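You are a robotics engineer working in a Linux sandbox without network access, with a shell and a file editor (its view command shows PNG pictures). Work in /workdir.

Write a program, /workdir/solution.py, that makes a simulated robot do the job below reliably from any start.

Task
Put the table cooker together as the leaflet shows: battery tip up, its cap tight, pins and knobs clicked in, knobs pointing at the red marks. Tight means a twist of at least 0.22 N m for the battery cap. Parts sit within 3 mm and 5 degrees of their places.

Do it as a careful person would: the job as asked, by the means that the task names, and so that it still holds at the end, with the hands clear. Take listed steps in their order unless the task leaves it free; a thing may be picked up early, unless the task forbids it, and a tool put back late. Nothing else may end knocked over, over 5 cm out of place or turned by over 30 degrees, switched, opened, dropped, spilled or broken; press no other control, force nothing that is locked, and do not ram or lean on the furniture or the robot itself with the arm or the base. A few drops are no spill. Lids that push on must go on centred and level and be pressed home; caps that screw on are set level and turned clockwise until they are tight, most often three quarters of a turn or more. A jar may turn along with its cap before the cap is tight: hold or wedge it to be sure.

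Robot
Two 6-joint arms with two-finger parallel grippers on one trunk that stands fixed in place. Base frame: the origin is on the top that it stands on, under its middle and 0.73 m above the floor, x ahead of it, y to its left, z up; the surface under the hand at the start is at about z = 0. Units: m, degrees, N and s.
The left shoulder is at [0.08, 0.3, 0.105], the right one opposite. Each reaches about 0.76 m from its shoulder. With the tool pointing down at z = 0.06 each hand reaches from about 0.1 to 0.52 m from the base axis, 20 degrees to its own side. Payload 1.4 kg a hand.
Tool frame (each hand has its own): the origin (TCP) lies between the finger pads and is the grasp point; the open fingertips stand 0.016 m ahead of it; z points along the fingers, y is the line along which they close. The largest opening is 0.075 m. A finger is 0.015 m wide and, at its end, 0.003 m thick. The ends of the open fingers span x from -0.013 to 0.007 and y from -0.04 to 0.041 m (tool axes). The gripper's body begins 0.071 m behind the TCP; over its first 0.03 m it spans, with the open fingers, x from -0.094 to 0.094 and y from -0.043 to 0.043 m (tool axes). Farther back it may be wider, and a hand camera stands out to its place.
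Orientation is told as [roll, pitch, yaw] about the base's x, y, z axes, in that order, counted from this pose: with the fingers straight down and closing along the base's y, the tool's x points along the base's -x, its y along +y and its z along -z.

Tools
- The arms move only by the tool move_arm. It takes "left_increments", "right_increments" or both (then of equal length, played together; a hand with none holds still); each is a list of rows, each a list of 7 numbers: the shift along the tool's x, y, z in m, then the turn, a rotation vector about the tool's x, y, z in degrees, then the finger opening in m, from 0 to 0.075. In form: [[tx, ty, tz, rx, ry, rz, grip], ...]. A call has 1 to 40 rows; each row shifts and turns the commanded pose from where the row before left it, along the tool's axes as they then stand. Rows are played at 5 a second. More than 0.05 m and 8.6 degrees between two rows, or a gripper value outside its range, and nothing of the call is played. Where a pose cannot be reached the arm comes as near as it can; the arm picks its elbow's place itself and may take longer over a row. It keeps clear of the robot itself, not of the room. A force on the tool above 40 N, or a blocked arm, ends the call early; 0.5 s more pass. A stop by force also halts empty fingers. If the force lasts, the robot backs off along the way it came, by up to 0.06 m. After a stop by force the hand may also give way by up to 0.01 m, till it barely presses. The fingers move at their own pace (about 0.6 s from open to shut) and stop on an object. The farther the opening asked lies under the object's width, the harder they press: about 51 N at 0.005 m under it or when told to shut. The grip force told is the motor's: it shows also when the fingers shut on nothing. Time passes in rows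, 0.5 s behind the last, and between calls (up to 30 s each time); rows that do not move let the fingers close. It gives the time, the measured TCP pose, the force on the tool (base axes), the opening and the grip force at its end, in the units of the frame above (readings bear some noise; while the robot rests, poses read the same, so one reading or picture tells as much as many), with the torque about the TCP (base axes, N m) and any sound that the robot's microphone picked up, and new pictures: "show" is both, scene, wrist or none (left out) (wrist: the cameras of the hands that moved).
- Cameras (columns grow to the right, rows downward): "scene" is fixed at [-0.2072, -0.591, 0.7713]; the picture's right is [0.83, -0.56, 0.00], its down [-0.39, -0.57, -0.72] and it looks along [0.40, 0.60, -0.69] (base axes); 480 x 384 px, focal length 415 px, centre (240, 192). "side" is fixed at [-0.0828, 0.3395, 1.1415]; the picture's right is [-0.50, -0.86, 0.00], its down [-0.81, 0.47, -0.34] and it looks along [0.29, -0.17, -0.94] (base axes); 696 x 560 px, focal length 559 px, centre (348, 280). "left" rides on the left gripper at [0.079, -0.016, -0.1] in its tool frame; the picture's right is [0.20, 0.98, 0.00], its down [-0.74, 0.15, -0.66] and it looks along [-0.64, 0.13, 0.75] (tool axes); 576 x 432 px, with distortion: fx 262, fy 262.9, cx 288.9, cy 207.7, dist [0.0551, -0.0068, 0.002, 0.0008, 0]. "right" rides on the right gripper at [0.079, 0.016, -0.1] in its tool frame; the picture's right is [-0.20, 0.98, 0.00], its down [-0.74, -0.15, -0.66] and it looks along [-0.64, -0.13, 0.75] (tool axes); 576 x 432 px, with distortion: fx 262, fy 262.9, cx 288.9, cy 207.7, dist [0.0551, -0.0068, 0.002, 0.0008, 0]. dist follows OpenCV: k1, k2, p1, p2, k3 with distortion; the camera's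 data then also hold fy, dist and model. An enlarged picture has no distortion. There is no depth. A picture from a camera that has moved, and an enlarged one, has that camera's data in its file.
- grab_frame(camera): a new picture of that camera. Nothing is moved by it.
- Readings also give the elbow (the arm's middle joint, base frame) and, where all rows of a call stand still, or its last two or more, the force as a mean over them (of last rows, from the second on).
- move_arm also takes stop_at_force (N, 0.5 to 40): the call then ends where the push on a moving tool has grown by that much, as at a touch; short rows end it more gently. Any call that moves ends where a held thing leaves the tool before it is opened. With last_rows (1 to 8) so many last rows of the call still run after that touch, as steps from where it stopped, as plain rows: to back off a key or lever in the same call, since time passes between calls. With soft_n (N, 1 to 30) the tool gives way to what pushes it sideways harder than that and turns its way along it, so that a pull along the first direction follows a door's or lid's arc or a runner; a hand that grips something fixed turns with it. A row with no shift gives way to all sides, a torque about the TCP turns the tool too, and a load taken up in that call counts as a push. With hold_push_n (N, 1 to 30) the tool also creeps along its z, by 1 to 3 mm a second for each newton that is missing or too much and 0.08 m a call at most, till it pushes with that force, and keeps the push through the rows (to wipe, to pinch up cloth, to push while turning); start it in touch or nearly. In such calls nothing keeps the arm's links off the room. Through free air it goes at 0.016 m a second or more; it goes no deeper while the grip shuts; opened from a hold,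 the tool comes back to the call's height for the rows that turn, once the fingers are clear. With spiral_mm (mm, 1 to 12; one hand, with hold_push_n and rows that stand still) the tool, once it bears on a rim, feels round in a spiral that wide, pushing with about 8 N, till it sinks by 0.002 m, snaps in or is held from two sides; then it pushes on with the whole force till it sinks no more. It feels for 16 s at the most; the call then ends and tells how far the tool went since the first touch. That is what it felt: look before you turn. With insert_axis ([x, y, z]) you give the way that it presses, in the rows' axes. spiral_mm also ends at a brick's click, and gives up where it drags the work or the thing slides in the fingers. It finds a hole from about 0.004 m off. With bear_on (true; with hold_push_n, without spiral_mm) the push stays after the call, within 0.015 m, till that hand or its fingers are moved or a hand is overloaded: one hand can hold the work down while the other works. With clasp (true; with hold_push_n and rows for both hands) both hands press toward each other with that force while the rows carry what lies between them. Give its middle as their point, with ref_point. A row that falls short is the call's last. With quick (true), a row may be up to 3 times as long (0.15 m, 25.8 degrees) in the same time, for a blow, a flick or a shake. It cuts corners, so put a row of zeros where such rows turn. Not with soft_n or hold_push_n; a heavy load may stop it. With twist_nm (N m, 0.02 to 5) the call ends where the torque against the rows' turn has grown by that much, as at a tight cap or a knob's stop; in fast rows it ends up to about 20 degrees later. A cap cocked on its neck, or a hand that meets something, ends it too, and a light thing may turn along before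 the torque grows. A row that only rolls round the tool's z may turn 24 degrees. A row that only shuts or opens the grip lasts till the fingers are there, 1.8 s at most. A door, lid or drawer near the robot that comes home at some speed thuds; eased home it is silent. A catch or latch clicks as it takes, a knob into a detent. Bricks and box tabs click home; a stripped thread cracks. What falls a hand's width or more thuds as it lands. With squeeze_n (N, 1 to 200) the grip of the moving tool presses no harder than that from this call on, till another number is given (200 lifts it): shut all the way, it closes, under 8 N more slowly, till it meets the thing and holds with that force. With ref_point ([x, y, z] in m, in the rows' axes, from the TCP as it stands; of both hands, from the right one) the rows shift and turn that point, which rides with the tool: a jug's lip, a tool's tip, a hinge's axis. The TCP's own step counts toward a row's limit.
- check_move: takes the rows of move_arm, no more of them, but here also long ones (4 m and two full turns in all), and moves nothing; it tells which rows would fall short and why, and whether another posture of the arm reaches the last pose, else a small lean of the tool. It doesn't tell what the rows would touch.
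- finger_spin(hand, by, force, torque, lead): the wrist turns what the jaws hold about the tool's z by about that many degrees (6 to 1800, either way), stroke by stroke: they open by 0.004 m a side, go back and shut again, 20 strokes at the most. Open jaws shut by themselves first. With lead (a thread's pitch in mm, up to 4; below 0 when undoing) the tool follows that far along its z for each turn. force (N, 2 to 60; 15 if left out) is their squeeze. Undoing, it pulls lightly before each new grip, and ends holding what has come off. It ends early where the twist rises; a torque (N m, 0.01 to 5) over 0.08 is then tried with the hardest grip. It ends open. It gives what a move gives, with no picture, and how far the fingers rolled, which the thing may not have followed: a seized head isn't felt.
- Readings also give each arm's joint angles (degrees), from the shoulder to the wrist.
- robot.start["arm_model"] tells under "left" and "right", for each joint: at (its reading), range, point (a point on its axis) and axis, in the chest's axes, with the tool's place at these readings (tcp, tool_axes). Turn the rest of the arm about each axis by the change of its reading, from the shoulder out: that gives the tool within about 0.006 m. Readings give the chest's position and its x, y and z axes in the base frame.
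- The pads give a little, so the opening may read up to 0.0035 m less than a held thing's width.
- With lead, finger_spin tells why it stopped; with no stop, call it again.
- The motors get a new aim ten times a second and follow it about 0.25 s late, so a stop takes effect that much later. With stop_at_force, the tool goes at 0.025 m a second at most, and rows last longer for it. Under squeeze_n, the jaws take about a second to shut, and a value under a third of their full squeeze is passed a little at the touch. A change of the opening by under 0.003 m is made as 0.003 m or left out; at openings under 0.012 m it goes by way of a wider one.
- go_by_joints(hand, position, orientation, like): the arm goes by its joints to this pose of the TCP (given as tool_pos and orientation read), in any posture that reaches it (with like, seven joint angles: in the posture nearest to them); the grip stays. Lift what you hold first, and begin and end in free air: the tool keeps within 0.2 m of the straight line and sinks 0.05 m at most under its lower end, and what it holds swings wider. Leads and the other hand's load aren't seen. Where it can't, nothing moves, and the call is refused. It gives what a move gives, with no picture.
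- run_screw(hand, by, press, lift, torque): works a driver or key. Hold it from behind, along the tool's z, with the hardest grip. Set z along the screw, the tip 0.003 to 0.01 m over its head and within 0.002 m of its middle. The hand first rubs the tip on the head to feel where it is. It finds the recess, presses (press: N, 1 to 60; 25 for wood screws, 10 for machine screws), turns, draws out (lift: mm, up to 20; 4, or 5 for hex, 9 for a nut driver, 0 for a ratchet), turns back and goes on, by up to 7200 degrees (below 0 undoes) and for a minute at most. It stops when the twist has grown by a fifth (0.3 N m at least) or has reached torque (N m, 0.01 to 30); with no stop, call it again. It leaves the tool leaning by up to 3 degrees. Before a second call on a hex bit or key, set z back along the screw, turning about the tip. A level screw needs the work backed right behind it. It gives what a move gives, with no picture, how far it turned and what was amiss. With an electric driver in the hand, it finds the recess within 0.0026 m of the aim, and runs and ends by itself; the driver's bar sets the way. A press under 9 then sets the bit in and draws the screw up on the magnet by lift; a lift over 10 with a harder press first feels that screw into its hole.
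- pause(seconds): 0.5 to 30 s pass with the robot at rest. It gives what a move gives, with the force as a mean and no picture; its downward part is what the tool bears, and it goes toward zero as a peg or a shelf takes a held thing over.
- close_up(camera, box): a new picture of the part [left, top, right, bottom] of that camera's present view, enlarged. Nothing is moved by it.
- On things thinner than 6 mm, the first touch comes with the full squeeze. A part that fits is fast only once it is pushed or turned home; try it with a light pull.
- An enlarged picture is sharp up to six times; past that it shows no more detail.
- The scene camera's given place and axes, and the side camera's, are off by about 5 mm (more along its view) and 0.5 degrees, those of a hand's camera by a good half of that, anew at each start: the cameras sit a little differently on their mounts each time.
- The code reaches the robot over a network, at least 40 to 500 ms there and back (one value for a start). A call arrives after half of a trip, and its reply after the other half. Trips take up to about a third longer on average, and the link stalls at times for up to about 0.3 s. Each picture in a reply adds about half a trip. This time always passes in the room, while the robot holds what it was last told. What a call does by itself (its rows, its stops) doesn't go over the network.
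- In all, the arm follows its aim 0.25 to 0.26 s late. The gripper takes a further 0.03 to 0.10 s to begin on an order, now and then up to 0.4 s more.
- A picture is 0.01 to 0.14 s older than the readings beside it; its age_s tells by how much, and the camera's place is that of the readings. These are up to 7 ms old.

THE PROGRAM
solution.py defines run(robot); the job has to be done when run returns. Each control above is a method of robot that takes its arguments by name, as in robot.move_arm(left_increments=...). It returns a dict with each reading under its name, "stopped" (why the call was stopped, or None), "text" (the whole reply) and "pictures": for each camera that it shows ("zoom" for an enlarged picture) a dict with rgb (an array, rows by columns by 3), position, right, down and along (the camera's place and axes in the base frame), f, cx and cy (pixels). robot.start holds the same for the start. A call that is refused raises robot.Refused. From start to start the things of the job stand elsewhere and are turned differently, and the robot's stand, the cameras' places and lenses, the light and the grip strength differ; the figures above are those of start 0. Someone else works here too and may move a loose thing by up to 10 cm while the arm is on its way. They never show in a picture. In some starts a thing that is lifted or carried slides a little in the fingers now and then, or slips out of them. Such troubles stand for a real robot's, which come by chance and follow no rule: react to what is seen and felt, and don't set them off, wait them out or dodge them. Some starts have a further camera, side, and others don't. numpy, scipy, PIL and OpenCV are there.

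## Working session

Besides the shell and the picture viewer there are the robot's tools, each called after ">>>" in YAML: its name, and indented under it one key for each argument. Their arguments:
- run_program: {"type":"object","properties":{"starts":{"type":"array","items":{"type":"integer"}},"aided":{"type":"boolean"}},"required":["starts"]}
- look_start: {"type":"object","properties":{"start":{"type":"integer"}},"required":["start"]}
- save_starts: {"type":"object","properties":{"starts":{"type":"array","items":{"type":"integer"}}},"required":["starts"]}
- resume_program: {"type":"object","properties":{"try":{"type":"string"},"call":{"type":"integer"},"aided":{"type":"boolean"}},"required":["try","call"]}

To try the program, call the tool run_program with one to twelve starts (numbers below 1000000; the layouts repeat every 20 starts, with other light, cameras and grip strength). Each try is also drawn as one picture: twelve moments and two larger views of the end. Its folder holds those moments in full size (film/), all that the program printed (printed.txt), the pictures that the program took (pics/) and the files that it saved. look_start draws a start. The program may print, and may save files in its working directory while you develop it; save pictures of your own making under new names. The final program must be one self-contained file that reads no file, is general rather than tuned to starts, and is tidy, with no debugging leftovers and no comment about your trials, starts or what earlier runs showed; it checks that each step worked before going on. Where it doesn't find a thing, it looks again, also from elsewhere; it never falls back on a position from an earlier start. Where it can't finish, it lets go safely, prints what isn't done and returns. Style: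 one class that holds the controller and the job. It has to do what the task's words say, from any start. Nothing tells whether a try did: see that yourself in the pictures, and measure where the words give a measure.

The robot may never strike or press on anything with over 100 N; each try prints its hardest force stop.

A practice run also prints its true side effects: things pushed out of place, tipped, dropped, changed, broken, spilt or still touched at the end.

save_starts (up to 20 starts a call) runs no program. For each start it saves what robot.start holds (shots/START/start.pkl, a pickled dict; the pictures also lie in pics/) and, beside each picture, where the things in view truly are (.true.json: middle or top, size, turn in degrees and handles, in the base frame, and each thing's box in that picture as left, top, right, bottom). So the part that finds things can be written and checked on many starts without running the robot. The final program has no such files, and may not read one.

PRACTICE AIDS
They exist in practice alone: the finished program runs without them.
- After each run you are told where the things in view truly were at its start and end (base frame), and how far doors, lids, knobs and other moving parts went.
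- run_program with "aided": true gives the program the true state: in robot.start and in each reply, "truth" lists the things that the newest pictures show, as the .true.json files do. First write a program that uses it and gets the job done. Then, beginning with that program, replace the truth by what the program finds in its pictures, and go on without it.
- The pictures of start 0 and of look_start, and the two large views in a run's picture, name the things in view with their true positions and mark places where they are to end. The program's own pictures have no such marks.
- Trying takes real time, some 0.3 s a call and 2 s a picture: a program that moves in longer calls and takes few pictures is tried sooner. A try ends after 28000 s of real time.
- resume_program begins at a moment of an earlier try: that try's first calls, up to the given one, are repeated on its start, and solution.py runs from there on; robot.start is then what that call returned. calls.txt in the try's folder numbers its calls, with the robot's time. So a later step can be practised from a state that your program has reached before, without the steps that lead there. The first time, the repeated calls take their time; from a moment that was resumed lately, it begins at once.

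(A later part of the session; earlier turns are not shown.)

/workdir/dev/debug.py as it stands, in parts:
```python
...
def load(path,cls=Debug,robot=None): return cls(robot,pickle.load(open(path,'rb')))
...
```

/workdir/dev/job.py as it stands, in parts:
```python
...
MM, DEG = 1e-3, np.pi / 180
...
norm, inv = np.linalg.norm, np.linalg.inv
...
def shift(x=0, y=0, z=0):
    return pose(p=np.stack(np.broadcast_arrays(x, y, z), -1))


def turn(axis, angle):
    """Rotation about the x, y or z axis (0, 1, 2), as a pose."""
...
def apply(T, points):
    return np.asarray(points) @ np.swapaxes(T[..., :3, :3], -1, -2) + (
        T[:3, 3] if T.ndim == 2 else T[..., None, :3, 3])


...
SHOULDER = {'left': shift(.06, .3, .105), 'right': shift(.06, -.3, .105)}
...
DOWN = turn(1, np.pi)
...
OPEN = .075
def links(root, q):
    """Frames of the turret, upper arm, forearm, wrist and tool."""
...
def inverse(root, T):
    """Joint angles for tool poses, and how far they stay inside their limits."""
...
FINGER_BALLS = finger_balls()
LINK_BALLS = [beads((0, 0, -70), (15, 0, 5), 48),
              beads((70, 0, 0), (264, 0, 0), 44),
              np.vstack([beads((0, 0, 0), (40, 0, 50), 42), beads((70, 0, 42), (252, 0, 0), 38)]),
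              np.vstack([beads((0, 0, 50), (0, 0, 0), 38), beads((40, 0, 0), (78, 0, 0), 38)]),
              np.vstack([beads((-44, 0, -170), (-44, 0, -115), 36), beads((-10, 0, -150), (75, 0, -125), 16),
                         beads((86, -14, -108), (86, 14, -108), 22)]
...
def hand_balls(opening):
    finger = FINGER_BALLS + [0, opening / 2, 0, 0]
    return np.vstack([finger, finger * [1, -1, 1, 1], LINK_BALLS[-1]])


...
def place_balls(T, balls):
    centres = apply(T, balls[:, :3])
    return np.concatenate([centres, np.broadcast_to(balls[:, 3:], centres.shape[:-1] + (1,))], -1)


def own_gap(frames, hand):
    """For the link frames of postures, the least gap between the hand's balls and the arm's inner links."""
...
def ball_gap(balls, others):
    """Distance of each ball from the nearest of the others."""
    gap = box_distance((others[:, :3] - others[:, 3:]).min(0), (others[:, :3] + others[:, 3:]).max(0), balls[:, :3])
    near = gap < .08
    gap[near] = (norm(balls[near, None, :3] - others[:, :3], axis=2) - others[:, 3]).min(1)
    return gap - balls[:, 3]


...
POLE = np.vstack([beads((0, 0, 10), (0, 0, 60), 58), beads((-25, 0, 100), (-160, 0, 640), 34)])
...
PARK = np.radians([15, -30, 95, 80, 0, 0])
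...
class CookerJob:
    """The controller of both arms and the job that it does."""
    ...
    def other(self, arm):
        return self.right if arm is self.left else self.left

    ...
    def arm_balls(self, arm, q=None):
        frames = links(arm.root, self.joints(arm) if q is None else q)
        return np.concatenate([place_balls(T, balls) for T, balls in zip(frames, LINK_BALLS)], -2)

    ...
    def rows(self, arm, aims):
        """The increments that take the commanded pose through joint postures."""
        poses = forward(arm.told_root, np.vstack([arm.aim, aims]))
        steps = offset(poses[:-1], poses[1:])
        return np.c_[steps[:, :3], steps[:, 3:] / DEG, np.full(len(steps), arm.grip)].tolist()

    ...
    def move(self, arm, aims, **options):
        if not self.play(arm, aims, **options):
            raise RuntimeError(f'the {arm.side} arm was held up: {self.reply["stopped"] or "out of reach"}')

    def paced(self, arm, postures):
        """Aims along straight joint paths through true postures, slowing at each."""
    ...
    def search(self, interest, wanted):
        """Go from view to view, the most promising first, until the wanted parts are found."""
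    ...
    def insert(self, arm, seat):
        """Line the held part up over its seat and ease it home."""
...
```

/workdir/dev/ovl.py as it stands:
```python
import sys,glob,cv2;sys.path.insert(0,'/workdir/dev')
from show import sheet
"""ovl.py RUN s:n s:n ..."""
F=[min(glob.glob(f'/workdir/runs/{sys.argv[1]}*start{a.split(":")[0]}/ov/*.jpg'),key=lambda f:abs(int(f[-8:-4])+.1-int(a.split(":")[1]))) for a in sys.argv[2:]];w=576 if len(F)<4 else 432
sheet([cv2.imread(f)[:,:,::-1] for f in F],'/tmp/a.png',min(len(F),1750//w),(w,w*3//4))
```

```bash
cd /workdir/dev; for s in 64 66 69; do echo == $s; python lg.py "019_start$s"; done; grep -h CHECKPOINT ../runs/019_start*/log.txt
```

```text
== 64
69 > search arr(200, 304) list19  | 155 PLAN battery left final=True c3.9 t38 | 184 < feel_round 0.0434 | 184 TRIAL battery 2.5 1 [2.6 0.6 53.3] [2.2 0.9 51. ] [1.9 1.3 50.6] [-0.6 -0.1 43.4] calls 1 real 6 sim 6 | 194 < feel_round 0.05066 | 194 TRIAL battery -1 2.7 [-1.1 2.5 53.8] [-1.9 3. 50.6] [-2.3 3.5 50.2] [-2.2 3. 50.7] calls 3 real 20 sim 17 | 204 < feel_round 0.05065 | 204 TRIAL battery -2 -2 [-1.4 -2.7 54.2] [-2.3 -1.5 50.6] [-2.7 -1.5 50.1] [-2. -2.6 50.6] calls 3 real 21 sim 17 | 213 < feel_round 0.05069 | 213 TRIAL battery 1 -2 [0.5 -2.2 54. ] [1.1 -2.1 50.9] [0.7 -2. 50.4] [3.1 -2.4 50.7] calls 3 real 23 sim 17 | 230 chk v230 0.62 [-0.9 -0.1 -1.3 0.1 0.9 0. ] | 230 PLAN cap left final=True c0.2 t-10 | 263 chk v263 0.72 [-1.4 -0.9 1.5 0.9 -1.7 -0. ] | 263 PLAN cap left final=True c0.2 t10 | 293 chk v293 0.77 [0.2 -0. 2.4 -0.6 0.7 0. ] | 293 PLAN turn left stroke 90 t10 | 303 STROKE True turned 89.3 T [0.27, 0.09, 0.14] F [-2.5, -0.3, 1.4] q [-13.01 23.43 84.49 65.41 7.04 38.69] | 310 STROKE True turned 89.0 T [0.19, 0.15, 0.14] F [-4.9, 0.6, -0.6] q [-13. 23.27 84.71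 65.18 7.15 38.58] | 317 STROKE True turned 89.2 T [0.18, 0.08, 0.12] F [-3.9, 1.1, 0.7] q [-13.02 23.48 84.71 65.12 7.03 38.58] | 325 STROKE True turned 89.7 T [0.19, 0.18, 0.09] F [-5.9, 0.9, -0.1] q [-13.03 23.47 84.79 65.06 7.19 38.77] | 332 STROKE True turned 88.9 T [0.13, 0.12, 0.09] F [-4.3, 0.2, 0.4] q [-13.03 23.42 84.68 65.28 6.95 38.47] | 340 STROKE True turned 90.0 T [0.12, -0.11, 0.14] F [-1.7, 0.7, 0.6] q [-13.25 23.86 84.67 65.24 6.61 38.98] | 348 STROKE True turned 89.7 T [0.25, -0.32, 0.1] F [-2.8, -0.9, 0.0] q [-13.04 23.67 85.05 64.98 6.69 39.09] | 356 STROKE True turned 89.2 T [0.22, 0.11, 0.11] F [0.7, -1.1, 1.9] q [-13.12 23.68 85.6 64.36 6.64 38.6 ] | 364 STOPPED stopped in row 14 (left hand): the torque grew by the amount asked; the commanded pose is now the measured one | 364 STROKE False turned 25.2 T [0.42, 0.31, 0.01] F [1.5, -0.7, 1.8] q [-11.1 23.24 86.43 62.4 -3.34 -22.67] | 371 STOPPED stopped in row 5 (left hand): the torque grew by the amount asked; the commanded pose is now the measured one | 371 STROKE False turned 1.7 T [0.14, 0.12, -0.13] F [1.2, -0.5, -0.3] q [-10.46 24.08 84.55 66.28 -6.66 -45.04] | 376 chk v376 0.82 [-0.1 -0. -2.3 -0.8 0.6 0. ] | 376 PLAN red knob left final=True c0.4 t0 | 409 EXTRA {'heard': 'snap'} | 415 chk v415 0.71 [0.1 -0.2 2.1 0.8 -0.5 0.3] | 
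== 66
72 > search arr(200, 304) list19  | 195 PLAN battery left final=True c5.6 t44 | 226 < feel_round 0.04669 | 235 chk v235 0.67 [1.3 0. -1.6 0.3 -0.2 0. ] | 235 PLAN cap left final=True c0.3 t-10 | 267 chk v267 0.74 [0.7 0.1 1.4 0.2 0.4 0. ] | 267 PLAN turn left stroke 90 t10 | 277 STROKE True turned 89.2 T [0.22, -0.12, 0.1] F [-3.6, 0.3, 0.7] q [-12.91 14.49 97.2 65.81 9.19 35.88] | 284 STOPPED stopped in row 37 (left hand): the torque grew by the amount asked; the commanded pose is now the measured one | 284 STROKE False turned 88.1 T [0.06, -0.01, -0.13] F [0.7, 0.2, -0.5] q [-12.85 14.62 97.11 65.67 8.86 34.91] | 291 STROKE True turned 89.9 T [0.2, 0.05, 0.09] F [-3.3, 0.6, 0.8] q [-12.85 14.36 96.92 66.04 9.36 35.44] | 299 STROKE True turned 89.0 T [0.21, -0.22, 0.11] F [-1.6, -0.8, -0.3] q [-13. 14.7 97.25 65.64 9.05 35.39] | 306 STROKE True turned 89.2 T [0.17, 0.05, 0.1] F [-1.0, 1.1, 1.5] q [-12.89 14.41 97.33 65.59 9.36 35.49] | 313 STROKE True turned 89.4 T [0.26, -0.28, 0.14] F [-4.3, 0.5, -0.2] q [-12.98 14.7 97.37 65.57 9.06 35.71] | 320 STOPPED stopped in row 31 (left hand): the torque grew by the amount asked; the commanded pose is now the measured one | 320 STROKE False turned 71.4 T [0.05, -0.19, -0.13] F [0.5, 1.2, 0.0] q [-12.34 14.62 97.59 63.75 6.21 18.58] | 328 STROKE True turned 89.7 T [0.29, -0.24, 0.1] F [-2.1, -1.4, -0.1] q [-12.91 14.63 97.88 65.11 8.99 35.98] | 335 STOPPED stopped in row 21 (left hand): the torque grew by the amount asked; the commanded pose is now the measured one | 335 STROKE False turned 43.4 T [-0.2, 0.09, -0.02] F [0.2, 1.0, -0.3] q [-11.25 14.64 98.16 62.18 1.91 -8.13] | 342 STOPPED stopped in row 7 (left hand): the torque grew by the amount asked; the commanded pose is now the measured one | 342 STROKE False turned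 6.9 T [0.26, 0.15, -0.04] F [1.2, -1.1, 0.1] q [-10.33 14.46 97.99 64.94 -3.97 -41.99] | 347 chk v347 0.80 [-0.2 0.2 -2.9 -0.1 -0.8 -0. ] | 347 PLAN cap left final=True c0.2 t10 | 379 chk v379 0.78 [0.4 0.1 -3.6 -0.4 0.5 0. ] | 379 PLAN cap left final=True c0.2 t10 | 383 < pick False | 383 PLAN cap left final=True c0.4 t10 | 400 PLAN held final=True c0.4 [375.5 216.5 62.0 yaw 55.5 tilt 0.0] | 403 STOPPED stopped in row 7 (left hand): the held thing left the tool; the commanded pose is now the measured one | 403 ! put: ('the left arm was held up: stopped in row 7 (left hand): the held thing left the tool; the commanded pose is now the measured one') | 406 > search arr(200, 304) (cap)  | 565 ! advance: ('the cap is nowhere to be seen') | 567 > search arr(200, 304) (cap)  | 637 ! search: Quit('real time limit') | 
== 69
70 > search arr(200, 304) list19  | 170 PLAN battery right final=True c1.3 t20 | 200 < feel_round 0.04959 | 213 < feel_round 0.04207 | 221 chk v221 0.69 [-1.1 -0.3 -2.2 -0.2 1.7 0. ] | 221 PLAN cap right final=True c0.6 t-10 | 255 chk v255 0.71 [0.5 -0.4 1.4 -0.8 0.3 -0. ] | 255 PLAN turn left stroke 90 t10 | 269 STROKE True turned 88.9 T [0.21, 0.13, 0.11] F [-6.3, 5.2, -0.2] q [-40.86 28.78 76.08 66.23 8.83 36.73] | 277 STROKE True turned 88.9 T [0.17, -0.02, 0.12] F [-2.9, 1.3, 0.1] q [-40.81 28.79 76.08 66.14 8.88 36.68] | 284 STROKE True turned 89.3 T [0.33, 0.1, 0.09] F [-4.1, 4.2, 0.7] q [-41.11 29.05 75.89 66.34 8.41 36.61] | 292 STROKE True turned 89.3 T [0.22, 0.01, 0.1] F [-4.4, 3.0, -0.2] q [-40.85 28.98 76.15 66.08 8.8 36.96] | 299 STROKE True turned 89.0 T [0.28, 0.07, 0.1] F [-0.6, -0.1, 0.8] q [-40.95 29.15 76.15 65.95 8.7 36.67] | 307 STROKE True turned 89.4 T [0.3, -0.18, 0.14] F [-4.6, 2.5, -0.5] q [-40.86 28.98 76.59 65.89 8.29 37.16] |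 314 STROKE True turned 89.2 T [0.28, 0.03, 0.1] F [-6.1, 3.3, 0.7] q [-40.88 28.87 76.5 65.86 8.66 36.93] | 322 STROKE True turned 89.4 T [0.25, 0.05, 0.15] F [-2.2, 1.8, 0.5] q [-41.06 28.99 76.47 65.61 8.63 36.82] | 330 STOPPED stopped in row 10 (left hand): the torque grew by the amount asked; the commanded pose is now the measured one | 330 STROKE False turned 18.2 T [0.45, 0.1, -0.01] F [0.1, -1.0, 0.6] q [-38.9 29.13 76.89 64.38 -3.11 -31.43] | 338 STOPPED stopped in row 5 (left hand): the torque grew by the amount asked; the commanded pose is now the measured one | 338 STROKE False turned 2.3 T [0.29, 0.11, -0.16] F [0.5, -0.8, 1.5] q [-38.22 28.81 76.92 65.86 -4.72 -46.44] | 343 chk v343 0.79 [0.1 0.2 -2.9 -1.2 -0.3 0. ] | 343 PLAN cap left final=True c0.2 t10 | 376 chk v376 0.76 [0.6 -0.4 -3.5 -1.1 0.6 0. ] | 376 PLAN cap left final=True c0.2 t10 | 410 chk v410 0.78 [0.5 -0.3 -3.1 -1. 0.4 -0. ] | 410 PLAN cap left final=True c0.2 t10 | 442 chk v442 0.76 [0.4 -0.3 -3.4 -0.9 1. -0. ] | 442 PLAN cap left final=True c0.2 t10 | 446 < pick False | 446 PLAN cap left final=True c0.2 t-10 | 464 PLAN held final=True c0.1 [368.0 38.6 62.0 yaw 68.6 tilt 0.0] | 485 chk v485 0.75 [0.3 0.2 -1.8 0.4 1.1 0. ] | 485 PLAN turn left stroke 90 t10 | 498 STROKE True turned 89.5 T [0.27, 0.1, 0.12] F [-6.8, 5.1, 0.0] q [-40.02 28.84 77.04 65.4 8.68 38.07] | 506 STOPPED stopped in row 37 (left hand): the torque grew by the amount asked; the commanded pose is now the measured one | 506 STROKE False turned 88.0 T [0.11, 0.21, 0.04] F [0.0, -1.7, -0.4] q [-39.82 28.76 77.55 64.98 8.42 36.69] | 514 STOPPED stopped in row 6 (left hand): the torque grew by the amount asked; the commanded pose is now the measured one | 514 STROKE False turned 6.1 T [0.19, 0.18, 0.01] F [0.6, -0.7, 0.5] q [-37.48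 28.48 77.72 64.88 -4.63 -42.1 ] | 519 chk v519 0.79 [0.1 -0.4 -3.1 0.4 1. -0. ] | 519 PLAN cap left final=True c0.2 t10 | 551 chk v551 0.78 [0.5 -0.4 -3.4 -1.1 0.9 0. ] | 551 ! fit_part: ('the cap could not be fitted: it does not sit right') | 551 PLAN burner head left final=True c0.5 t-10 | 577 ! feed: Quit('real time limit') | 
 145 CHECKPOINT survey real 302 cpu 53 clock 263.2
 195 CHECKPOINT 13 real 430 cpu 56 clock 387.4
 392 CHECKPOINT 14 real 1050 cpu 73 clock 831.0
 422 CHECKPOINT 15 real 1118 cpu 77 clock 885.5
 216 CHECKPOINT survey real 463 cpu 77 clock 445.0
 285 CHECKPOINT 15 real 754 cpu 85 clock 636.2
 122 CHECKPOINT survey real 278 cpu 45 clock 244.5
 185 CHECKPOINT 01 real 445 cpu 53 clock 398.0
 218 CHECKPOINT 13 real 530 cpu 56 clock 471.4
 492 CHECKPOINT 14 real 1619 cpu 84 clock 1130.7
 155 CHECKPOINT survey real 338 cpu 58 clock 300.2
 230 CHECKPOINT 13 real 575 cpu 67 clock 508.7
 376 CHECKPOINT 14 real 1036 cpu 79 clock 844.2
 415 CHECKPOINT 18 real 1158 cpu 85 clock 925.9
 195 CHECKPOINT survey real 429 cpu 69 clock 403.9
 235 CHECKPOINT 13 real 537 cpu 73 clock 506.6
 170 CHECKPOINT survey real 365 cpu 58 clock 329.7
 221 CHECKPOINT 13 real 518 cpu 62 clock 471.2
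```

```bash
cd /workdir/dev; grep -E "FOUND (black|red|collar|cooker)" ../runs/019_start61/log.txt; awk '$1>=422' ../runs/019_start61/log.txt | grep -E "PLAN|CHECKMOVE" | cut -c1-260; python ovl.py 019 63:250 61:261 61:392 62:336 61:195 64:263
```

```text
 145 FOUND cooker[257.8 253.5 0.0 yaw -1.8 tilt 0.0]
 145 FOUND collar[277.5 -282.0 0.0 yaw 0.0 tilt 0.0]
 145 FOUND collar[-15.0 -164.6 0.0 yaw 0.0 tilt 0.0]
 145 FOUND black knob[125.6 -221.1 0.0 yaw 65.2 tilt 0.0]
 145 FOUND red knob[209.1 -205.2 0.0 yaw 14.7 tilt 0.0]
 422   PLAN black knob  right final=False c2.9 t0 [125.6 -221.1 0.0 yaw 65.2 tilt 0.0] -> [160.0 -40.0 0.0 yaw -135.0 tilt 0.0] cpu 3
 424     CHECKMOVE right hand would fall short: row 39, 40 (row 39: the arm would meet the robot's body; short by 0.007 m and 2.0 degrees; no clear posture reaches the last pose from here; it does with the tool turned by [-15.0, 3.0, 0.0] degrees about the bas
 426   PLAN black knob  right final=False c1.3 t-20 [125.6 -221.1 0.0 yaw 65.2 tilt 0.0] -> [160.0 -40.0 0.0 yaw 75.0 tilt 0.0] cpu 3
 428     CHECKMOVE right hand would fall short: row 40 (row 40: the arm would meet the robot's body; short by 0.031 m and 0.0 degrees; another posture of the arm reaches the last pose)
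 430   PLAN black knob  right final=False c2.0 t-10 [125.6 -221.1 0.0 yaw 65.2 tilt 0.0] -> [380.0 -40.0 0.0 yaw -135.0 tilt 0.0] cpu 3
 432     CHECKMOVE right hand would fall short: row 38, 39, 40 (row 38: the arm would meet the robot's body; short by 0.005 m and 3.0 degrees; no clear posture reaches the last pose from here; it does with the tool turned by [-13.0, 6.0, 3.0] degrees about the
 433   PLAN black knob  right final=False c3.9 t-30 [125.6 -221.1 0.0 yaw 65.2 tilt 0.0] -> [160.0 -40.0 0.0 yaw 75.0 tilt 0.0] cpu 4
 435     CHECKMOVE right hand would fall short: row 39, 40 (row 39: the arm would meet the robot's body; short by 0.009 m and 1.0 degrees; another posture of the arm reaches the last pose)
 436   PLAN black knob  left final=False c6.5 t38 [125.6 -221.1 0.0 yaw 65.2 tilt 0.0] -> [100.0 -140.0 0.0 yaw 75.0 tilt 0.0] cpu 3
 440     CHECKMOVE left hand would fall short: row 32, 33 (row 32: the arm would meet the robot's body; short by 0.004 m and 1.0 degrees; no clear posture reaches the last pose from here; it does with the tool turned by [7.0, 10.0, -9.0] degrees about the base
 440   PLAN black knob  right final=False c4.9 t-20 [125.6 -221.1 0.0 yaw 65.2 tilt 0.0] -> [280.0 -80.0 0.0 yaw -135.0 tilt 0.0] cpu 3
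 442     CHECKMOVE right hand would fall short: row 30, 33 (row 30: the arm would meet the robot's body; short by 0.003 m and 3.0 degrees; no clear posture reaches the last pose from here)
 442   PLAN black knob  left final=False c7.0 t38 [125.6 -221.1 0.0 yaw 65.2 tilt 0.0] -> [100.0 500.0 0.0 yaw -135.0 tilt 0.0] cpu 3
 450   PLAN black knob  left final=False c7.7 t38 [125.6 -221.1 0.0 yaw 65.2 tilt 0.0] -> [360.0 480.0 0.0 yaw 150.0 tilt 0.0] cpu 3
 452     CHECKMOVE left hand would fall short: row 16, 17 (row 16: the arm would meet the robot's body; short by 0.01 m and 2.0 degrees; no clear posture reaches the last pose from here)
 454   PLAN black knob  left final=False c9.0 t38 [125.6 -221.1 0.0 yaw 65.2 tilt 0.0] -> [60.0 520.0 0.0 yaw -135.0 tilt 0.0] cpu 3
```

View /tmp/a.png

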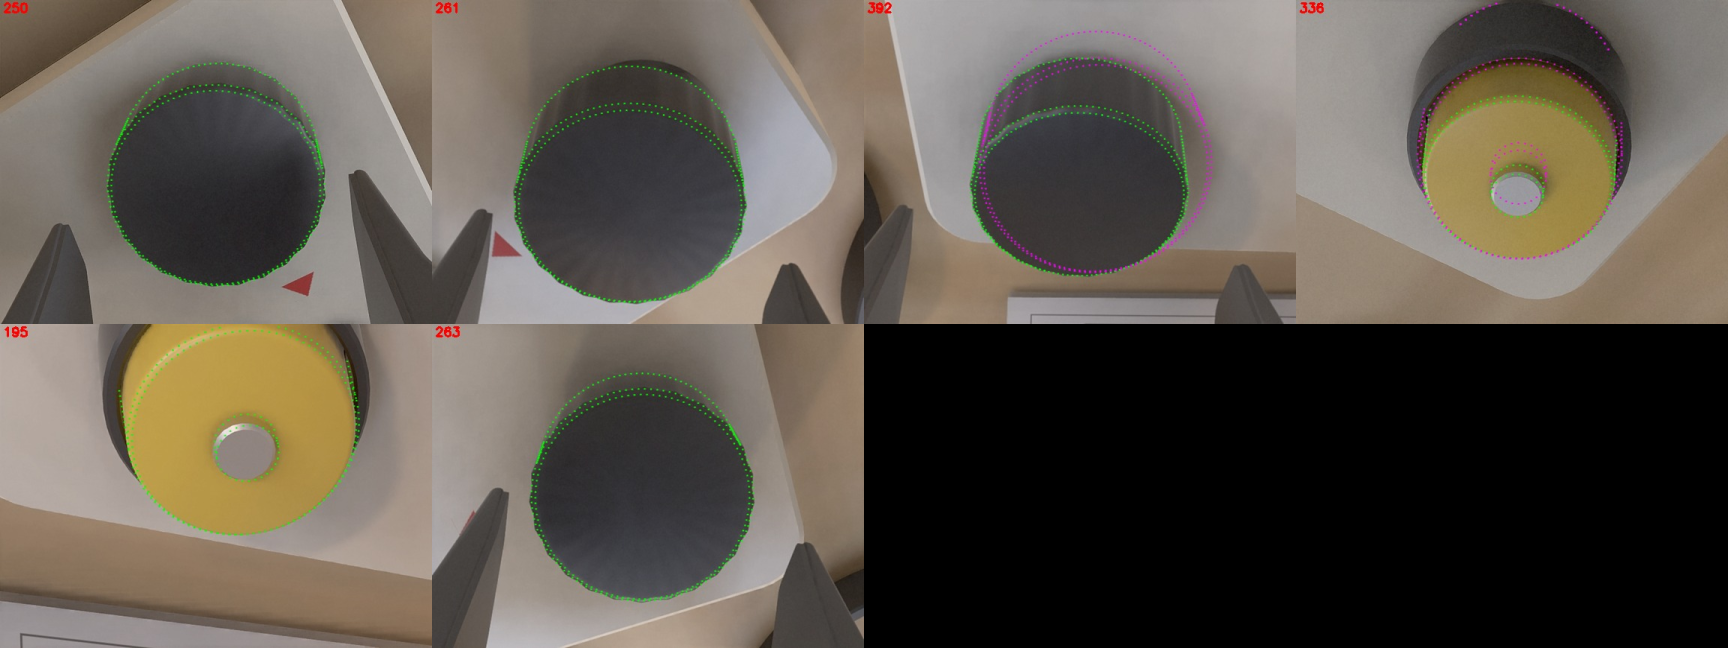

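View /workdir/runs/019_start61/film.png

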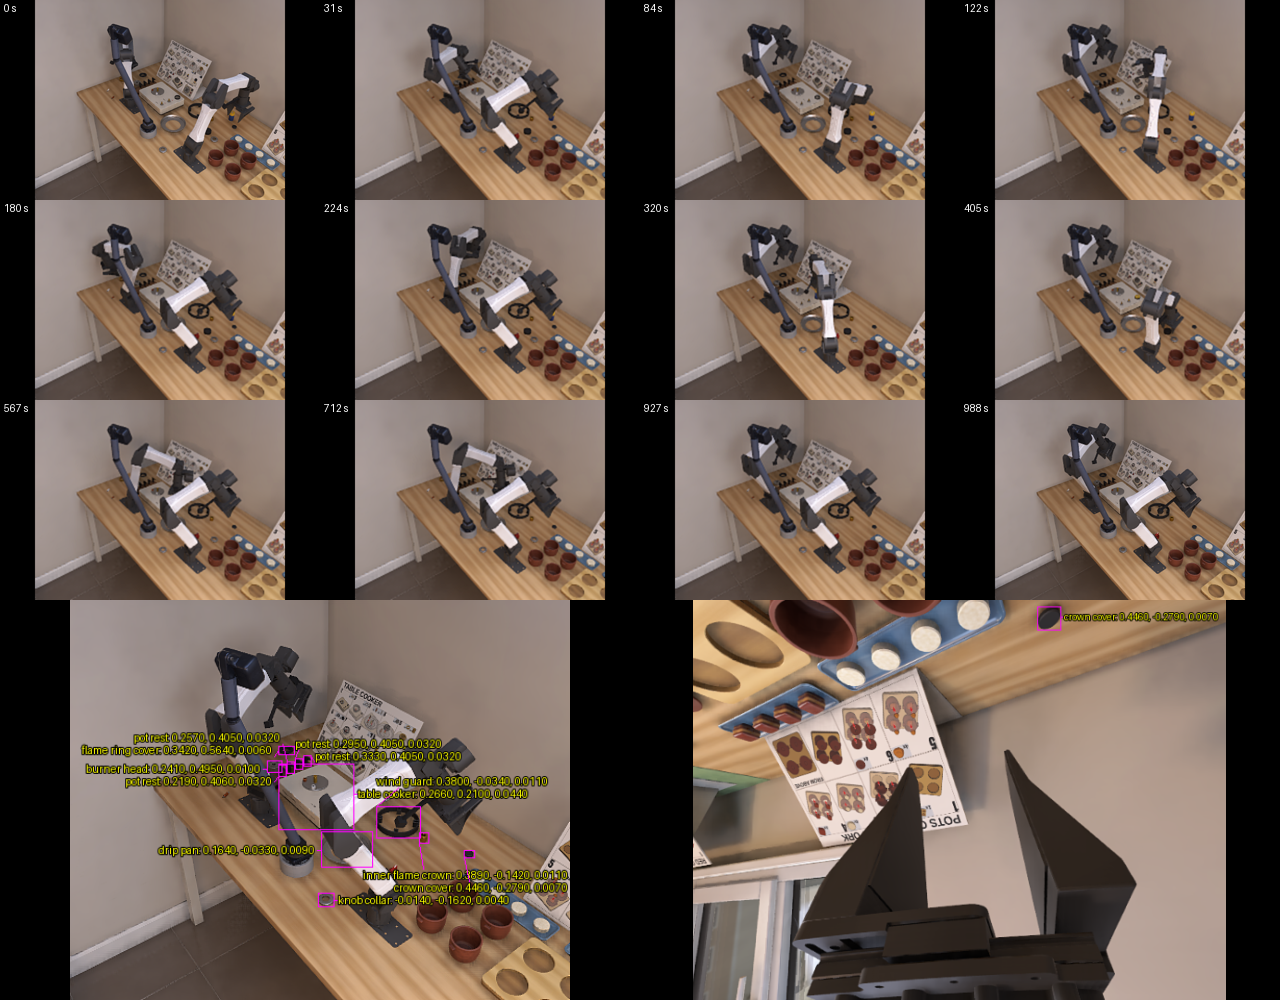

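```bash
cd /workdir/dev
cat > probe.py <<'EOF'
from debug import *
def run(robot):
    j=CookerJob(robot);start=int(os.getcwd().split('start')[1].split('_')[0]);rng=np.random.default_rng(start);U=rng.uniform
    for arm in j.arms: j.move(arm,j.paced(arm,[np.r_[arm.reading[0],PARK[1:]],arm.park]))
    arm=j.arms[start%2];sg=1 if arm is j.left else -1;out=[];t0=time.time();root=arm.root
    while time.time()-t0<200:
        mode=rng.choice(['base','pole'],p=[.6,.4])
        R=turn(2,U(-np.pi,np.pi))@DOWN@turn(1,-U(-40,55)*DEG)
        if mode=='base':
            az=U(-2.2,2.2);r=np.linspace(.24,.03,71)
            T=shift(root[0,3]+r*np.cos(az),root[1,3]+r*np.sin(az),U(.012,.11))@R;q,room=inverse(root,T)
            ok=np.cumprod(room>1*DEG)>0
            if ok.sum()<15: continue
            q=q[ok];g=own_gap(links(root,q),hand_balls(OPEN))
            if g[0]<.02 or g.min()>.012: continue
            k=max(np.argmax(g<.02)-1,0);q=q[k:k+28]
            if ball_gap(j.arm_balls(arm,q).reshape(-1,4),POLE).min()<.04: continue
        else:
            T=shift(root[0,3]+U(.13,.58),root[1,3],U(.012,.25))@R;q,room=inverse(root,T)
            if room<2*DEG or own_gap(links(root,q[None]),hand_balls(OPEN))[0]<.025: continue
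            q=q+np.outer(-sg*np.arange(0,140,.5)*DEG,[1,0,0,0,0,0])
            g=np.array([ball_gap(b,POLE).min() for b in j.arm_balls(arm,q)])
            if g.min()>.02 or g[0]<.05: continue
            k=np.argmax(g<.045);q=q[k:k+84:3] if mode and rng.random()<.3 else q[k:k+56:2]
        via=np.r_[q[0][0]*(mode=='base'),PARK[1:3],(q[0][3:]+PARK[3:])/2]
        mid=np.r_[via[0],q[0][1:]]
        lead=np.vstack([np.linspace(arm.aim,mid,8)[1:],np.linspace(mid,q[0],6)[1:-1]]) if mode=='pole' else np.linspace(arm.aim,q[0],13)[1:-1]
        Q=np.vstack([lead,q])[:40];arm.grip=rng.choice([0,.04,OPEN])
        try: text=robot.check_move(**{arm.side+'_increments':j.rows(arm,Q)})['text']
        except robot.Refused as e: text='refused '+str(e)
        out.append((mode,arm.side,Q,arm.grip,text,j.other(arm).reading))
    pickle.dump(out,open('probe.pkl','wb'));print(len(out))
EOF
cat > ../solution.py <<'EOF'
import sys;sys.path.insert(0,'/workdir/dev')
from probe import run
EOF
python -c "import probe"
```

```text
(no output)
```

>>> run_program:
  starts: [0,3]

```text
start 0: the program ran to its end; ended at 82 s after 392 calls; force stops 0; side effects: none; picture: runs/020_start0/film.png
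truly, at the start (base frame, m): table cooker middle [0.268, 0.17, 0.044], turned -87.0 degrees; drip pan middle [0.201, -0.1, 0.009], turned -94.0 degrees; burner head middle [-0.035, 0.418, 0.01], turned 75.0 degrees; inner flame crown middle [0.168, -0.331, 0.011], turned -174.0 degrees; brass flame ring middle [0.281, 0.522, 0.006], turned 103.0 degrees; flame ring cover middle [0.459, 0.523, 0.006], turned 173.0 degrees; crown cover middle [-0.067, -0.226, 0.007], turned 153.0 degrees; wind guard middle [0.411, -0.06, 0.011], turned -89.0 degrees; pot rest middle [0.378, 0.418, 0.032], turned -82.0 degrees; pot rest middle [0.341, 0.413, 0.032], turned -82.0 degrees; pot rest middle [0.303, 0.407, 0.032], turned -82.0 degrees; pot rest middle [0.265, 0.402, 0.032], turned -82.0 degrees; battery middle [0.405, -0.284, 0.031], turned -100.0 degrees; knob collar middle [0.261, -0.238, 0.004], turned -21.0 degrees; knob collar middle [0.461, -0.214, 0.004], turned -124.0 degrees; spark plug middle [0.102, 0.552, 0.006], turned -106.0 degrees
truly, at the end (base frame, m): table cooker middle [0.268, 0.17, 0.044], turned -87.0 degrees; drip pan middle [0.201, -0.1, 0.009], turned -94.0 degrees; burner head middle [-0.035, 0.418, 0.01], turned 75.0 degrees; inner flame crown middle [0.168, -0.331, 0.011], turned -174.0 degrees; brass flame ring middle [0.281, 0.522, 0.006], turned 103.0 degrees; flame ring cover middle [0.459, 0.523, 0.006], turned 173.0 degrees; crown cover middle [-0.067, -0.226, 0.007], turned 153.0 degrees; wind guard middle [0.411, -0.06, 0.011], turned -89.0 degrees; pot rest middle [0.378, 0.418, 0.032], turned -82.0 degrees; pot rest middle [0.341, 0.413, 0.032], turned -82.0 degrees; pot rest middle [0.303, 0.407, 0.032], turned -82.0 degrees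; pot rest middle [0.265, 0.402, 0.032], turned -82.0 degrees; battery middle [0.405, -0.284, 0.031], turned -100.0 degrees; knob collar middle [0.261, -0.238, 0.004], turned -21.0 degrees; knob collar middle [0.461, -0.214, 0.004], turned -124.0 degrees; spark plug middle [0.102, 0.552, 0.006], turned -106.0 degrees
390

start 3: the program ran to its end; ended at 45 s after 416 calls; force stops 0; side effects: none; picture: runs/020_start3/film.png
truly, at the start (base frame, m): table cooker middle [0.298, 0.128, 0.044], turned -86.0 degrees; drip pan middle [0.283, -0.125, 0.009], turned -90.0 degrees; burner head middle [0.231, 0.508, 0.01], turned 12.0 degrees; inner flame crown middle [0.495, -0.252, 0.011], turned 33.0 degrees; brass flame ring middle [0.334, 0.463, 0.006], turned -117.0 degrees; flame ring cover middle [0.181, 0.362, 0.006], turned 130.0 degrees; crown cover middle [0.161, -0.277, 0.007], turned 14.0 degrees; wind guard middle [0.492, -0.119, 0.011], turned -94.0 degrees; pot rest middle [0.466, 0.352, 0.032], turned -89.0 degrees; pot rest middle [0.428, 0.351, 0.032], turned -89.0 degrees; pot rest middle [0.39, 0.35, 0.032], turned -89.0 degrees; pot rest middle [0.352, 0.349, 0.032], turned -89.0 degrees; battery middle [0.463, -0.323, 0.031], turned -53.0 degrees; knob collar middle [0.151, -0.065, 0.004], turned 161.0 degrees; knob collar middle [0.055, -0.149, 0.004], turned -41.0 degrees; spark plug middle [0.562, 0.518, 0.006], turned -152.0 degrees
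truly, at the end (base frame, m): table cooker middle [0.298, 0.128, 0.044], turned -86.0 degrees; drip pan middle [0.283, -0.125, 0.009], turned -90.0 degrees; burner head middle [0.231, 0.508, 0.01], turned 12.0 degrees; inner flame crown middle [0.495, -0.252, 0.011], turned 33.0 degrees; brass flame ring middle [0.334, 0.463, 0.006], turned -117.0 degrees; flame ring cover middle [0.181, 0.362, 0.006], turned 130.0 degrees; crown cover middle [0.161, -0.277, 0.007], turned 14.0 degrees; wind guard middle [0.492, -0.119, 0.011], turned -94.0 degrees; pot rest middle [0.466, 0.352, 0.032], turned -89.0 degrees; pot rest middle [0.428, 0.351, 0.032], turned -89.0 degrees; pot rest middle [0.39, 0.35, 0.032], turned -89.0 degrees; pot rest middle [0.352, 0.349, 0.032], turned -89.0 degrees; battery middle [0.463, -0.323, 0.031], turned -53.0 degrees; knob collar middle [0.151, -0.065, 0.004], turned 161.0 degrees; knob collar middle [0.055, -0.149, 0.004], turned -41.0 degrees; spark plug middle [0.562, 0.518, 0.006], turned -152.0 degrees
414
```

```bash
cd /workdir/dev; cat > probe_an.py <<'EOF'
from debug import *
import glob,collections
D=[]
for f in glob.glob('/workdir/runs/020*/probe.pkl'): D+=pickle.load(open(f,'rb'))
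C=collections.Counter();B=[];FREE=[]
for mode,side,Q,grip,text,oq in D:
    m=re.search(r'short: row (\d+).*?\(row \d+: ([^;)]*)',text)
    C[mode,side,m[2] if m else text[:40]]+=1
    k=int(m[1])-1 if m else len(Q)
    if 'refused' in text: continue
    FREE.append((mode,side,Q[11:k],grip))
    if m and 'body' in m[2] and k>12: B.append((mode,side,Q[k-1],Q[k],grip,re.search(r'short by ([\d.]+) m and ([\d.]+)',text).groups()))
if __name__=='__main__':
  for k,v in C.items(): print(k,v)
  for mode in('base','pole'):
    G=collections.defaultdict(list)
    for md,side,q0,q1,grip,sh in B:
        if md!=mode: continue
        fr=links(SHOULDER[side],q1[None]);hand=hand_balls(grip);nf=2*len(FINGER_BALLS)
        balls=[place_balls(T,b)[0] for T,b in zip(fr,LINK_BALLS[:4]+[hand])]
        names=['finger']*nf+['motor']*4+['bracket']*9+['cam']*3+['palm']*15
        if mode=='base':
            best=min(((norm(balls[4][:,None,:3]-balls[i][:,:3],axis=2)-balls[4][:,3:]-balls[i][:,3]).min(),i) for i in range(3));i=best[1]
            g=norm(balls[4][:,None,:3]-balls[i][:,:3],axis=2)-balls[4][:,3:]-balls[i][:,3];a,b=np.unravel_index(g.argmin(),g.shape)
            G[names[a],i].append(g.min()*1e3)
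        else:
            best=min((ball_gap(balls[i],POLE).min(),i) for i in range(5));i=best[1];a=ball_gap(balls[i],POLE).argmin()
            b=(norm(balls[i][a,:3]-POLE[:,:3],axis=1)-POLE[:,3]).argmin()
            G[names[a] if i==4 else i,'foot' if b<3 else 'pole'].append(best[0]*1e3)
    for k,v in G.items(): print(mode,k,len(v),np.percentile(v,[0,10,50,90,100]).round(0))
  print(len(LINK_BALLS[-1]),[len(b) for b in LINK_BALLS])
EOF
python probe_an.py
```

```text
(np.str_('base'), 'right', "the arm would meet the robot's body") 300
(np.str_('pole'), 'right', 'every row is in reach') 21
(np.str_('base'), 'right', 'every row is in reach') 19
(np.str_('pole'), 'right', "the arm would meet the robot's body") 68
(np.str_('pole'), 'right', 'the arm would meet the other arm') 6
(np.str_('base'), 'left', "the arm would meet the robot's body") 270
(np.str_('pole'), 'left', "the arm would meet the robot's body") 62
(np.str_('pole'), 'left', 'every row is in reach') 29
(np.str_('base'), 'left', 'every row is in reach') 25
(np.str_('pole'), 'left', 'the arm would meet the other arm') 4
base ('motor', 2) 278 [-4. -4. -4. -3. -2.]
base ('bracket', 0) 36 [-40. -36. -17.  -5.  -4.]
base ('bracket', 1) 41 [-35. -24. -16.  -5.  -4.]
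base ('cam', 0) 38 [-41. -34. -11.  -4.  -4.]
base ('cam', 1) 33 [-35. -27. -17.  -6.  -4.]
base ('palm', 0) 4 [-17. -14.  -7.  -5.  -4.]
base ('finger', 0) 12 [-6. -6. -5. -4. -4.]
pole ('cam', 'pole') 11 [-31. -30.  -6.  13.  21.]
pole ('finger', 'foot') 36 [-31. -18.  -9.   5.  15.]
pole (3, 'pole') 6 [-23. -22. -14.  47.  48.]
pole ('bracket', 'foot') 7 [-33. -27. -22.  -1.  25.]
pole (1, 'pole') 4 [37. 37. 41. 44. 44.]
pole ('cam', 'foot') 12 [-37. -32. -18.   4.  10.]
pole ('palm', 'foot') 14 [-24. -23. -14.  11.  59.]
pole ('palm', 'pole') 11 [-26. -23.  -2.  13.  14.]
pole ('finger', 'pole') 9 [-11.  -6.   2.  10.  12.]
pole ('bracket', 'pole') 6 [-43. -31. -10.  -5.  -5.]
pole ('motor', 'foot') 1 [48. 48. 48. 48. 48.]
pole (2, 'pole') 7 [-23. -19.  43.  49.  54.]
29 [3, 7, 11, 6, 29]
```

```bash
cd /workdir/dev; sed -i 's/            best=min(((norm(balls\[4\]/            balls[2]=balls[2][:-2];best=min(((norm(balls[4]/' probe_an.py; python probe_an.py | grep ^base; python - <<'EOF'
from debug import *
print(np.round(LINK_BALLS[-1]*1e3));print(np.round(POLE*1e3)[:8])
EOF
```

```text
base ('bracket', 1) 72 [-35. -23.  -6.   8.  16.]
base ('finger', 0) 117 [-6. -3.  3. 15. 20.]
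base ('bracket', 0) 48 [-40. -35. -10.   3.  15.]
base ('palm', 0) 74 [-17.  -1.  13.  20.  25.]
base ('cam', 0) 63 [-41. -29.  -5.  16.  18.]
base ('cam', 1) 44 [-35. -26. -10.   7.  16.]
base ('motor', 2) 24 [17. 17. 21. 24. 29.]
[[ -44.    0. -170.   36.]
 [ -44.    0. -143.   36.]
 [ -44.    0. -115.   36.]
 [ -10.    0. -150.   16.]
 [   2.    0. -146.   16.]
 [  14.    0. -143.   16.]
 [  26.    0. -139.   16.]
 [  39.    0. -136.   16.]
 [  51.    0. -132.   16.]
 [  63.    0. -129.   16.]
 [  75.    0. -125.   16.]
 [  86.  -14. -108.   22.]
 [  86.    0. -108.   22.]
 [  86.   14. -108.   22.]
 [ -80.  -27.  -82.   23.]
 [ -62.  -27.  -82.   23.]
 [ -44.  -27.  -82.   23.]
 [ -26.  -27.  -82.   23.]
 [  -8.  -27.  -82.   23.]
 [ -80.    0.  -82.   23.]
 [ -62.    0.  -82.   23.]
 [ -44.    0.  -82.   23.]
 [ -26.    0.  -82.   23.]
 [  -8.    0.  -82.   23.]
 [ -80.   27.  -82.   23.]
 [ -62.   27.  -82.   23.]
 [ -44.   27.  -82.   23.]
 [ -26.   27.  -82.   23.]
 [  -8.   27.  -82.   23.]]
[[  0.   0.  10.  58.]
 [  0.   0.  35.  58.]
 [  0.   0.  60.  58.]
 [-25.   0. 100.  34.]
 [-31.   0. 126.  34.]
 [-38.   0. 151.  34.]
 [-44.   0. 177.  34.]
 [-51.   0. 203.  34.]]
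```

```bash
cd /workdir/dev; cat > probe_fit.py <<'EOF'
from probe_an import *
def data(mode):
    b=[x for x in B if x[0]==mode];mir=lambda side,q:q*([1]*6 if side=='left' else [-1,1,1,1,-1,-1])
    Qb=np.array([mir(s,(q0+q1)/2) for _,s,q0,q1,g,_ in b]);gb=np.array([x[4] for x in b])
    Qf=np.vstack([mir(s,Q[::-1][:12:3]) for m,s,Q,g in FREE if m==mode and len(Q)]);gf=np.concatenate([[g]*len(Q[::-1][:12:3]) for m,s,Q,g in FREE if m==mode and len(Q)])
    return Qb,gb,Qf,gf
if __name__=='__main__':
    Qb,gb,Qf,gf=data('base');fr=links(np.eye(4),Qb);T=fr[-1]
    import matplotlib;matplotlib.use('agg');import matplotlib.pyplot as plt
    f,ax=plt.subplots(2,3,figsize=(17,10));ax=ax.ravel()
    # base axis points in tool frame
    for a,z in zip(ax,(-.08,-.03,.02)):
        p=apply(inv(T),np.array([[0,0,z]]))[:,0]*1e3;s=a.scatter(p[:,0],p[:,1],c=p[:,2],s=10,cmap='jet');plt.colorbar(s);a.set_aspect(1);a.set_title(f'z={z}')
    s=ax[3].scatter(norm(T[:,:2,3],axis=1)*1e3,T[:,2,3]*1e3+105,c=gb,s=10);s=ax[4].scatter(Qb[:,1]/DEG,Qb[:,2]/DEG,c=Qb[:,3]/DEG,s=10,cmap='jet');plt.colorbar(s)
    s=ax[5].scatter(Qb[:,5]/DEG,Qb[:,3]/DEG,c=Qb[:,4]/DEG,s=10,cmap='jet');plt.colorbar(s)
    plt.tight_layout();plt.savefig('/tmp/a.png',dpi=80)
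EOF
python probe_fit.py
```

```text
Traceback (most recent call last):
  File "/workdir/dev/probe_fit.py", line 9, in <module>
    import matplotlib;matplotlib.use('agg');import matplotlib.pyplot as plt
    ^^^^^^^^^^^^^^^^^
ModuleNotFoundError: No module named 'matplotlib'
```

View /tmp/a.png

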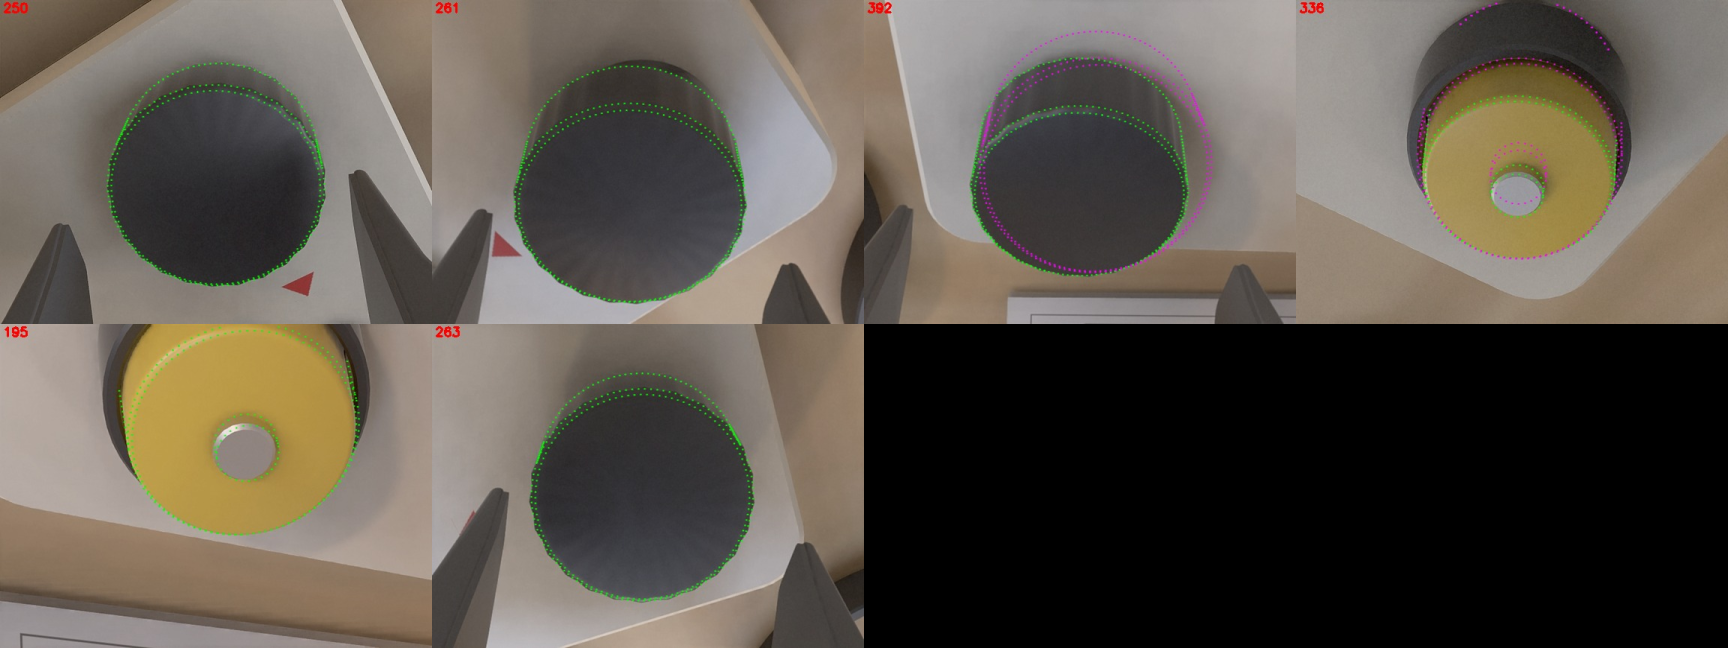

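```bash
cd /workdir/dev; cat > probe_fit.py <<'EOF'
from probe_an import *
def data(mode):
    b=[x for x in B if x[0]==mode];mir=lambda side,q:q*([1]*6 if side=='left' else [-1,1,1,1,-1,-1])
    Qb=np.array([mir(s,(q0+q1)/2) for _,s,q0,q1,g,_ in b]);gb=np.array([x[4] for x in b])
    F=[(mir(s,Q[::-1][:9:4]),g) for m,s,Q,g in FREE if m==mode and len(Q)]
    return Qb,gb,np.vstack([q for q,g in F]),np.concatenate([[g]*len(q) for q,g in F])
def segd(a0,a1,b0,b1):
    t=np.linspace(0,1,9)[:,None,None];P=a0+(a1-a0)*t;d=b1-b0
    s=np.clip(((P-b0)*d).sum(-1)/((d*d).sum(-1)+1e-12),0,1)
    return norm(P-b0-s[...,None]*d,axis=-1).min(0)
if __name__=='__main__':
    Qb,gb,Qf,gf=data('base');Q=np.vstack([Qb,Qf]);g=np.r_[gb,gf];nb=len(Qb);fr=links(np.eye(4),Q);T=fr[-1]
    nf=2*len(FINGER_BALLS);keep=np.r_[np.arange(0,nf,3),nf+np.arange(3),nf+np.arange(14,29)]
    for useg in(0,1):
      H=np.array([place_balls(t,hand_balls(x if useg else OPEN)[keep]) for t,x in zip(T,g)]);Ht=np.concatenate([apply(inv(fr[0]),H[...,:3]),H[...,3:]],-1)*1e3
      rr=norm(Ht[...,:2],axis=2)-Ht[...,3];low=Ht[...,2]<60
      m=np.where(low,rr,999).min(1);print('grip',useg,'radius of nearest hand ball',np.percentile(m[:nb],[0,5,25,50,75,95,100]).round(0),'free',np.percentile(m[nb:],[0,1,5]).round(0))
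      for gg in(0,.04,OPEN): print(gg,np.percentile(m[:nb][gb==gg],[5,25,50,75,95]).round(0))
    # capsule models
    rng=np.random.default_rng(0)
    def gap(x,K):
        c=x[:7*K].reshape(K,7);z0,z1,xs,ru=x[7*K:]
        out=[]
        for k in c:
            a0,a1=apply(T,k[None,:3]*MM)[:,0],apply(T,k[None,3:6]*MM)[:,0]
            out.append(segd(a0,a1,apply(fr[0],np.array([[0,0,z0*MM]]))[:,0],apply(fr[0],np.array([[xs*MM,0,z1*MM]]))[:,0])/MM-k[6])
            out.append(segd(a0,a1,fr[1][:,:3,3],fr[2][:,:3,3])/MM-k[6]-ru)
        return np.array(out)
    for K in(1,2,3):
        best=None
        for _ in range(6):
            x0=np.r_[np.array([[-44,0,-160,-5,0,0,80],[-44,-30,-80,-44,30,-80,80],[0,-30,0,0,30,0,60]])[:K].ravel(),-90,0,10,-10]+rng.normal(size=7*K+4)*8
            def res(x):
                d=gap(x,K).min(0);return np.r_[d[:nb],np.minimum(d[nb:],0),(x-x0)*.01]
            s=least_squares(res,x0,loss='soft_l1',f_scale=2,max_nfev=40)
            if best is None or s.cost<best.cost: best=s
        d=gap(best.x,K);print(K,round(best.cost),best.x.round(0),np.percentile(d.min(0)[:nb],[0,5,25,50,75,95,100]).round(1),np.bincount(d.argmin(0)[:nb]))
EOF
time python probe_fit.py
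```

```text
grip 0 radius of nearest hand ball [ 35.  47.  57.  65.  85. 129. 161.] free [36. 45. 53.]
0 [ 45.  57.  63.  85. 127.]
0.04 [ 49.  58.  65.  86. 133.]
0.075 [ 47.  58.  65.  88. 128.]
grip 1 radius of nearest hand ball [ 37.  50.  65.  74.  90. 130. 161.] free [38. 48. 57.]
0 [ 57.  72.  81.  92. 129.]
0.04 [ 58.  69.  76.  87. 133.]
0.075 [ 47.  58.  65.  88. 128.]
1 9901 [  30.  -13.  -94.  -74.    0.   15.  102. -100.  -79.   27.  -18.] [-26.8 -14.7  -1.7   5.   13.1  25.3  38.4] [181 261]
2 4007 [  80.  -17. -118. -128.   24.   53.    5.  -27.  -14.  -61.  -32.   14.  -62.   41. -197.   12.   80.   56.] [-12.5  -6.   -1.8   1.5   5.8  16.1  36.8] [  4 151  60 227]
3 3055 [  84.  -15. -112.   75.  -19.  -78.   58.  -70.   -1.  -61.  -41.    0.  -66.  106.   -3.  -44.  -47.   -6.   44.  -45.   61.  -52.   -1.   22.  -17.] [-12.9  -5.2  -1.3   0.8   3.9  14.7  34.5] [132  19 124   0 167]
real	1m9.469s
user	0m59.988s
sys	0m0.228s
```

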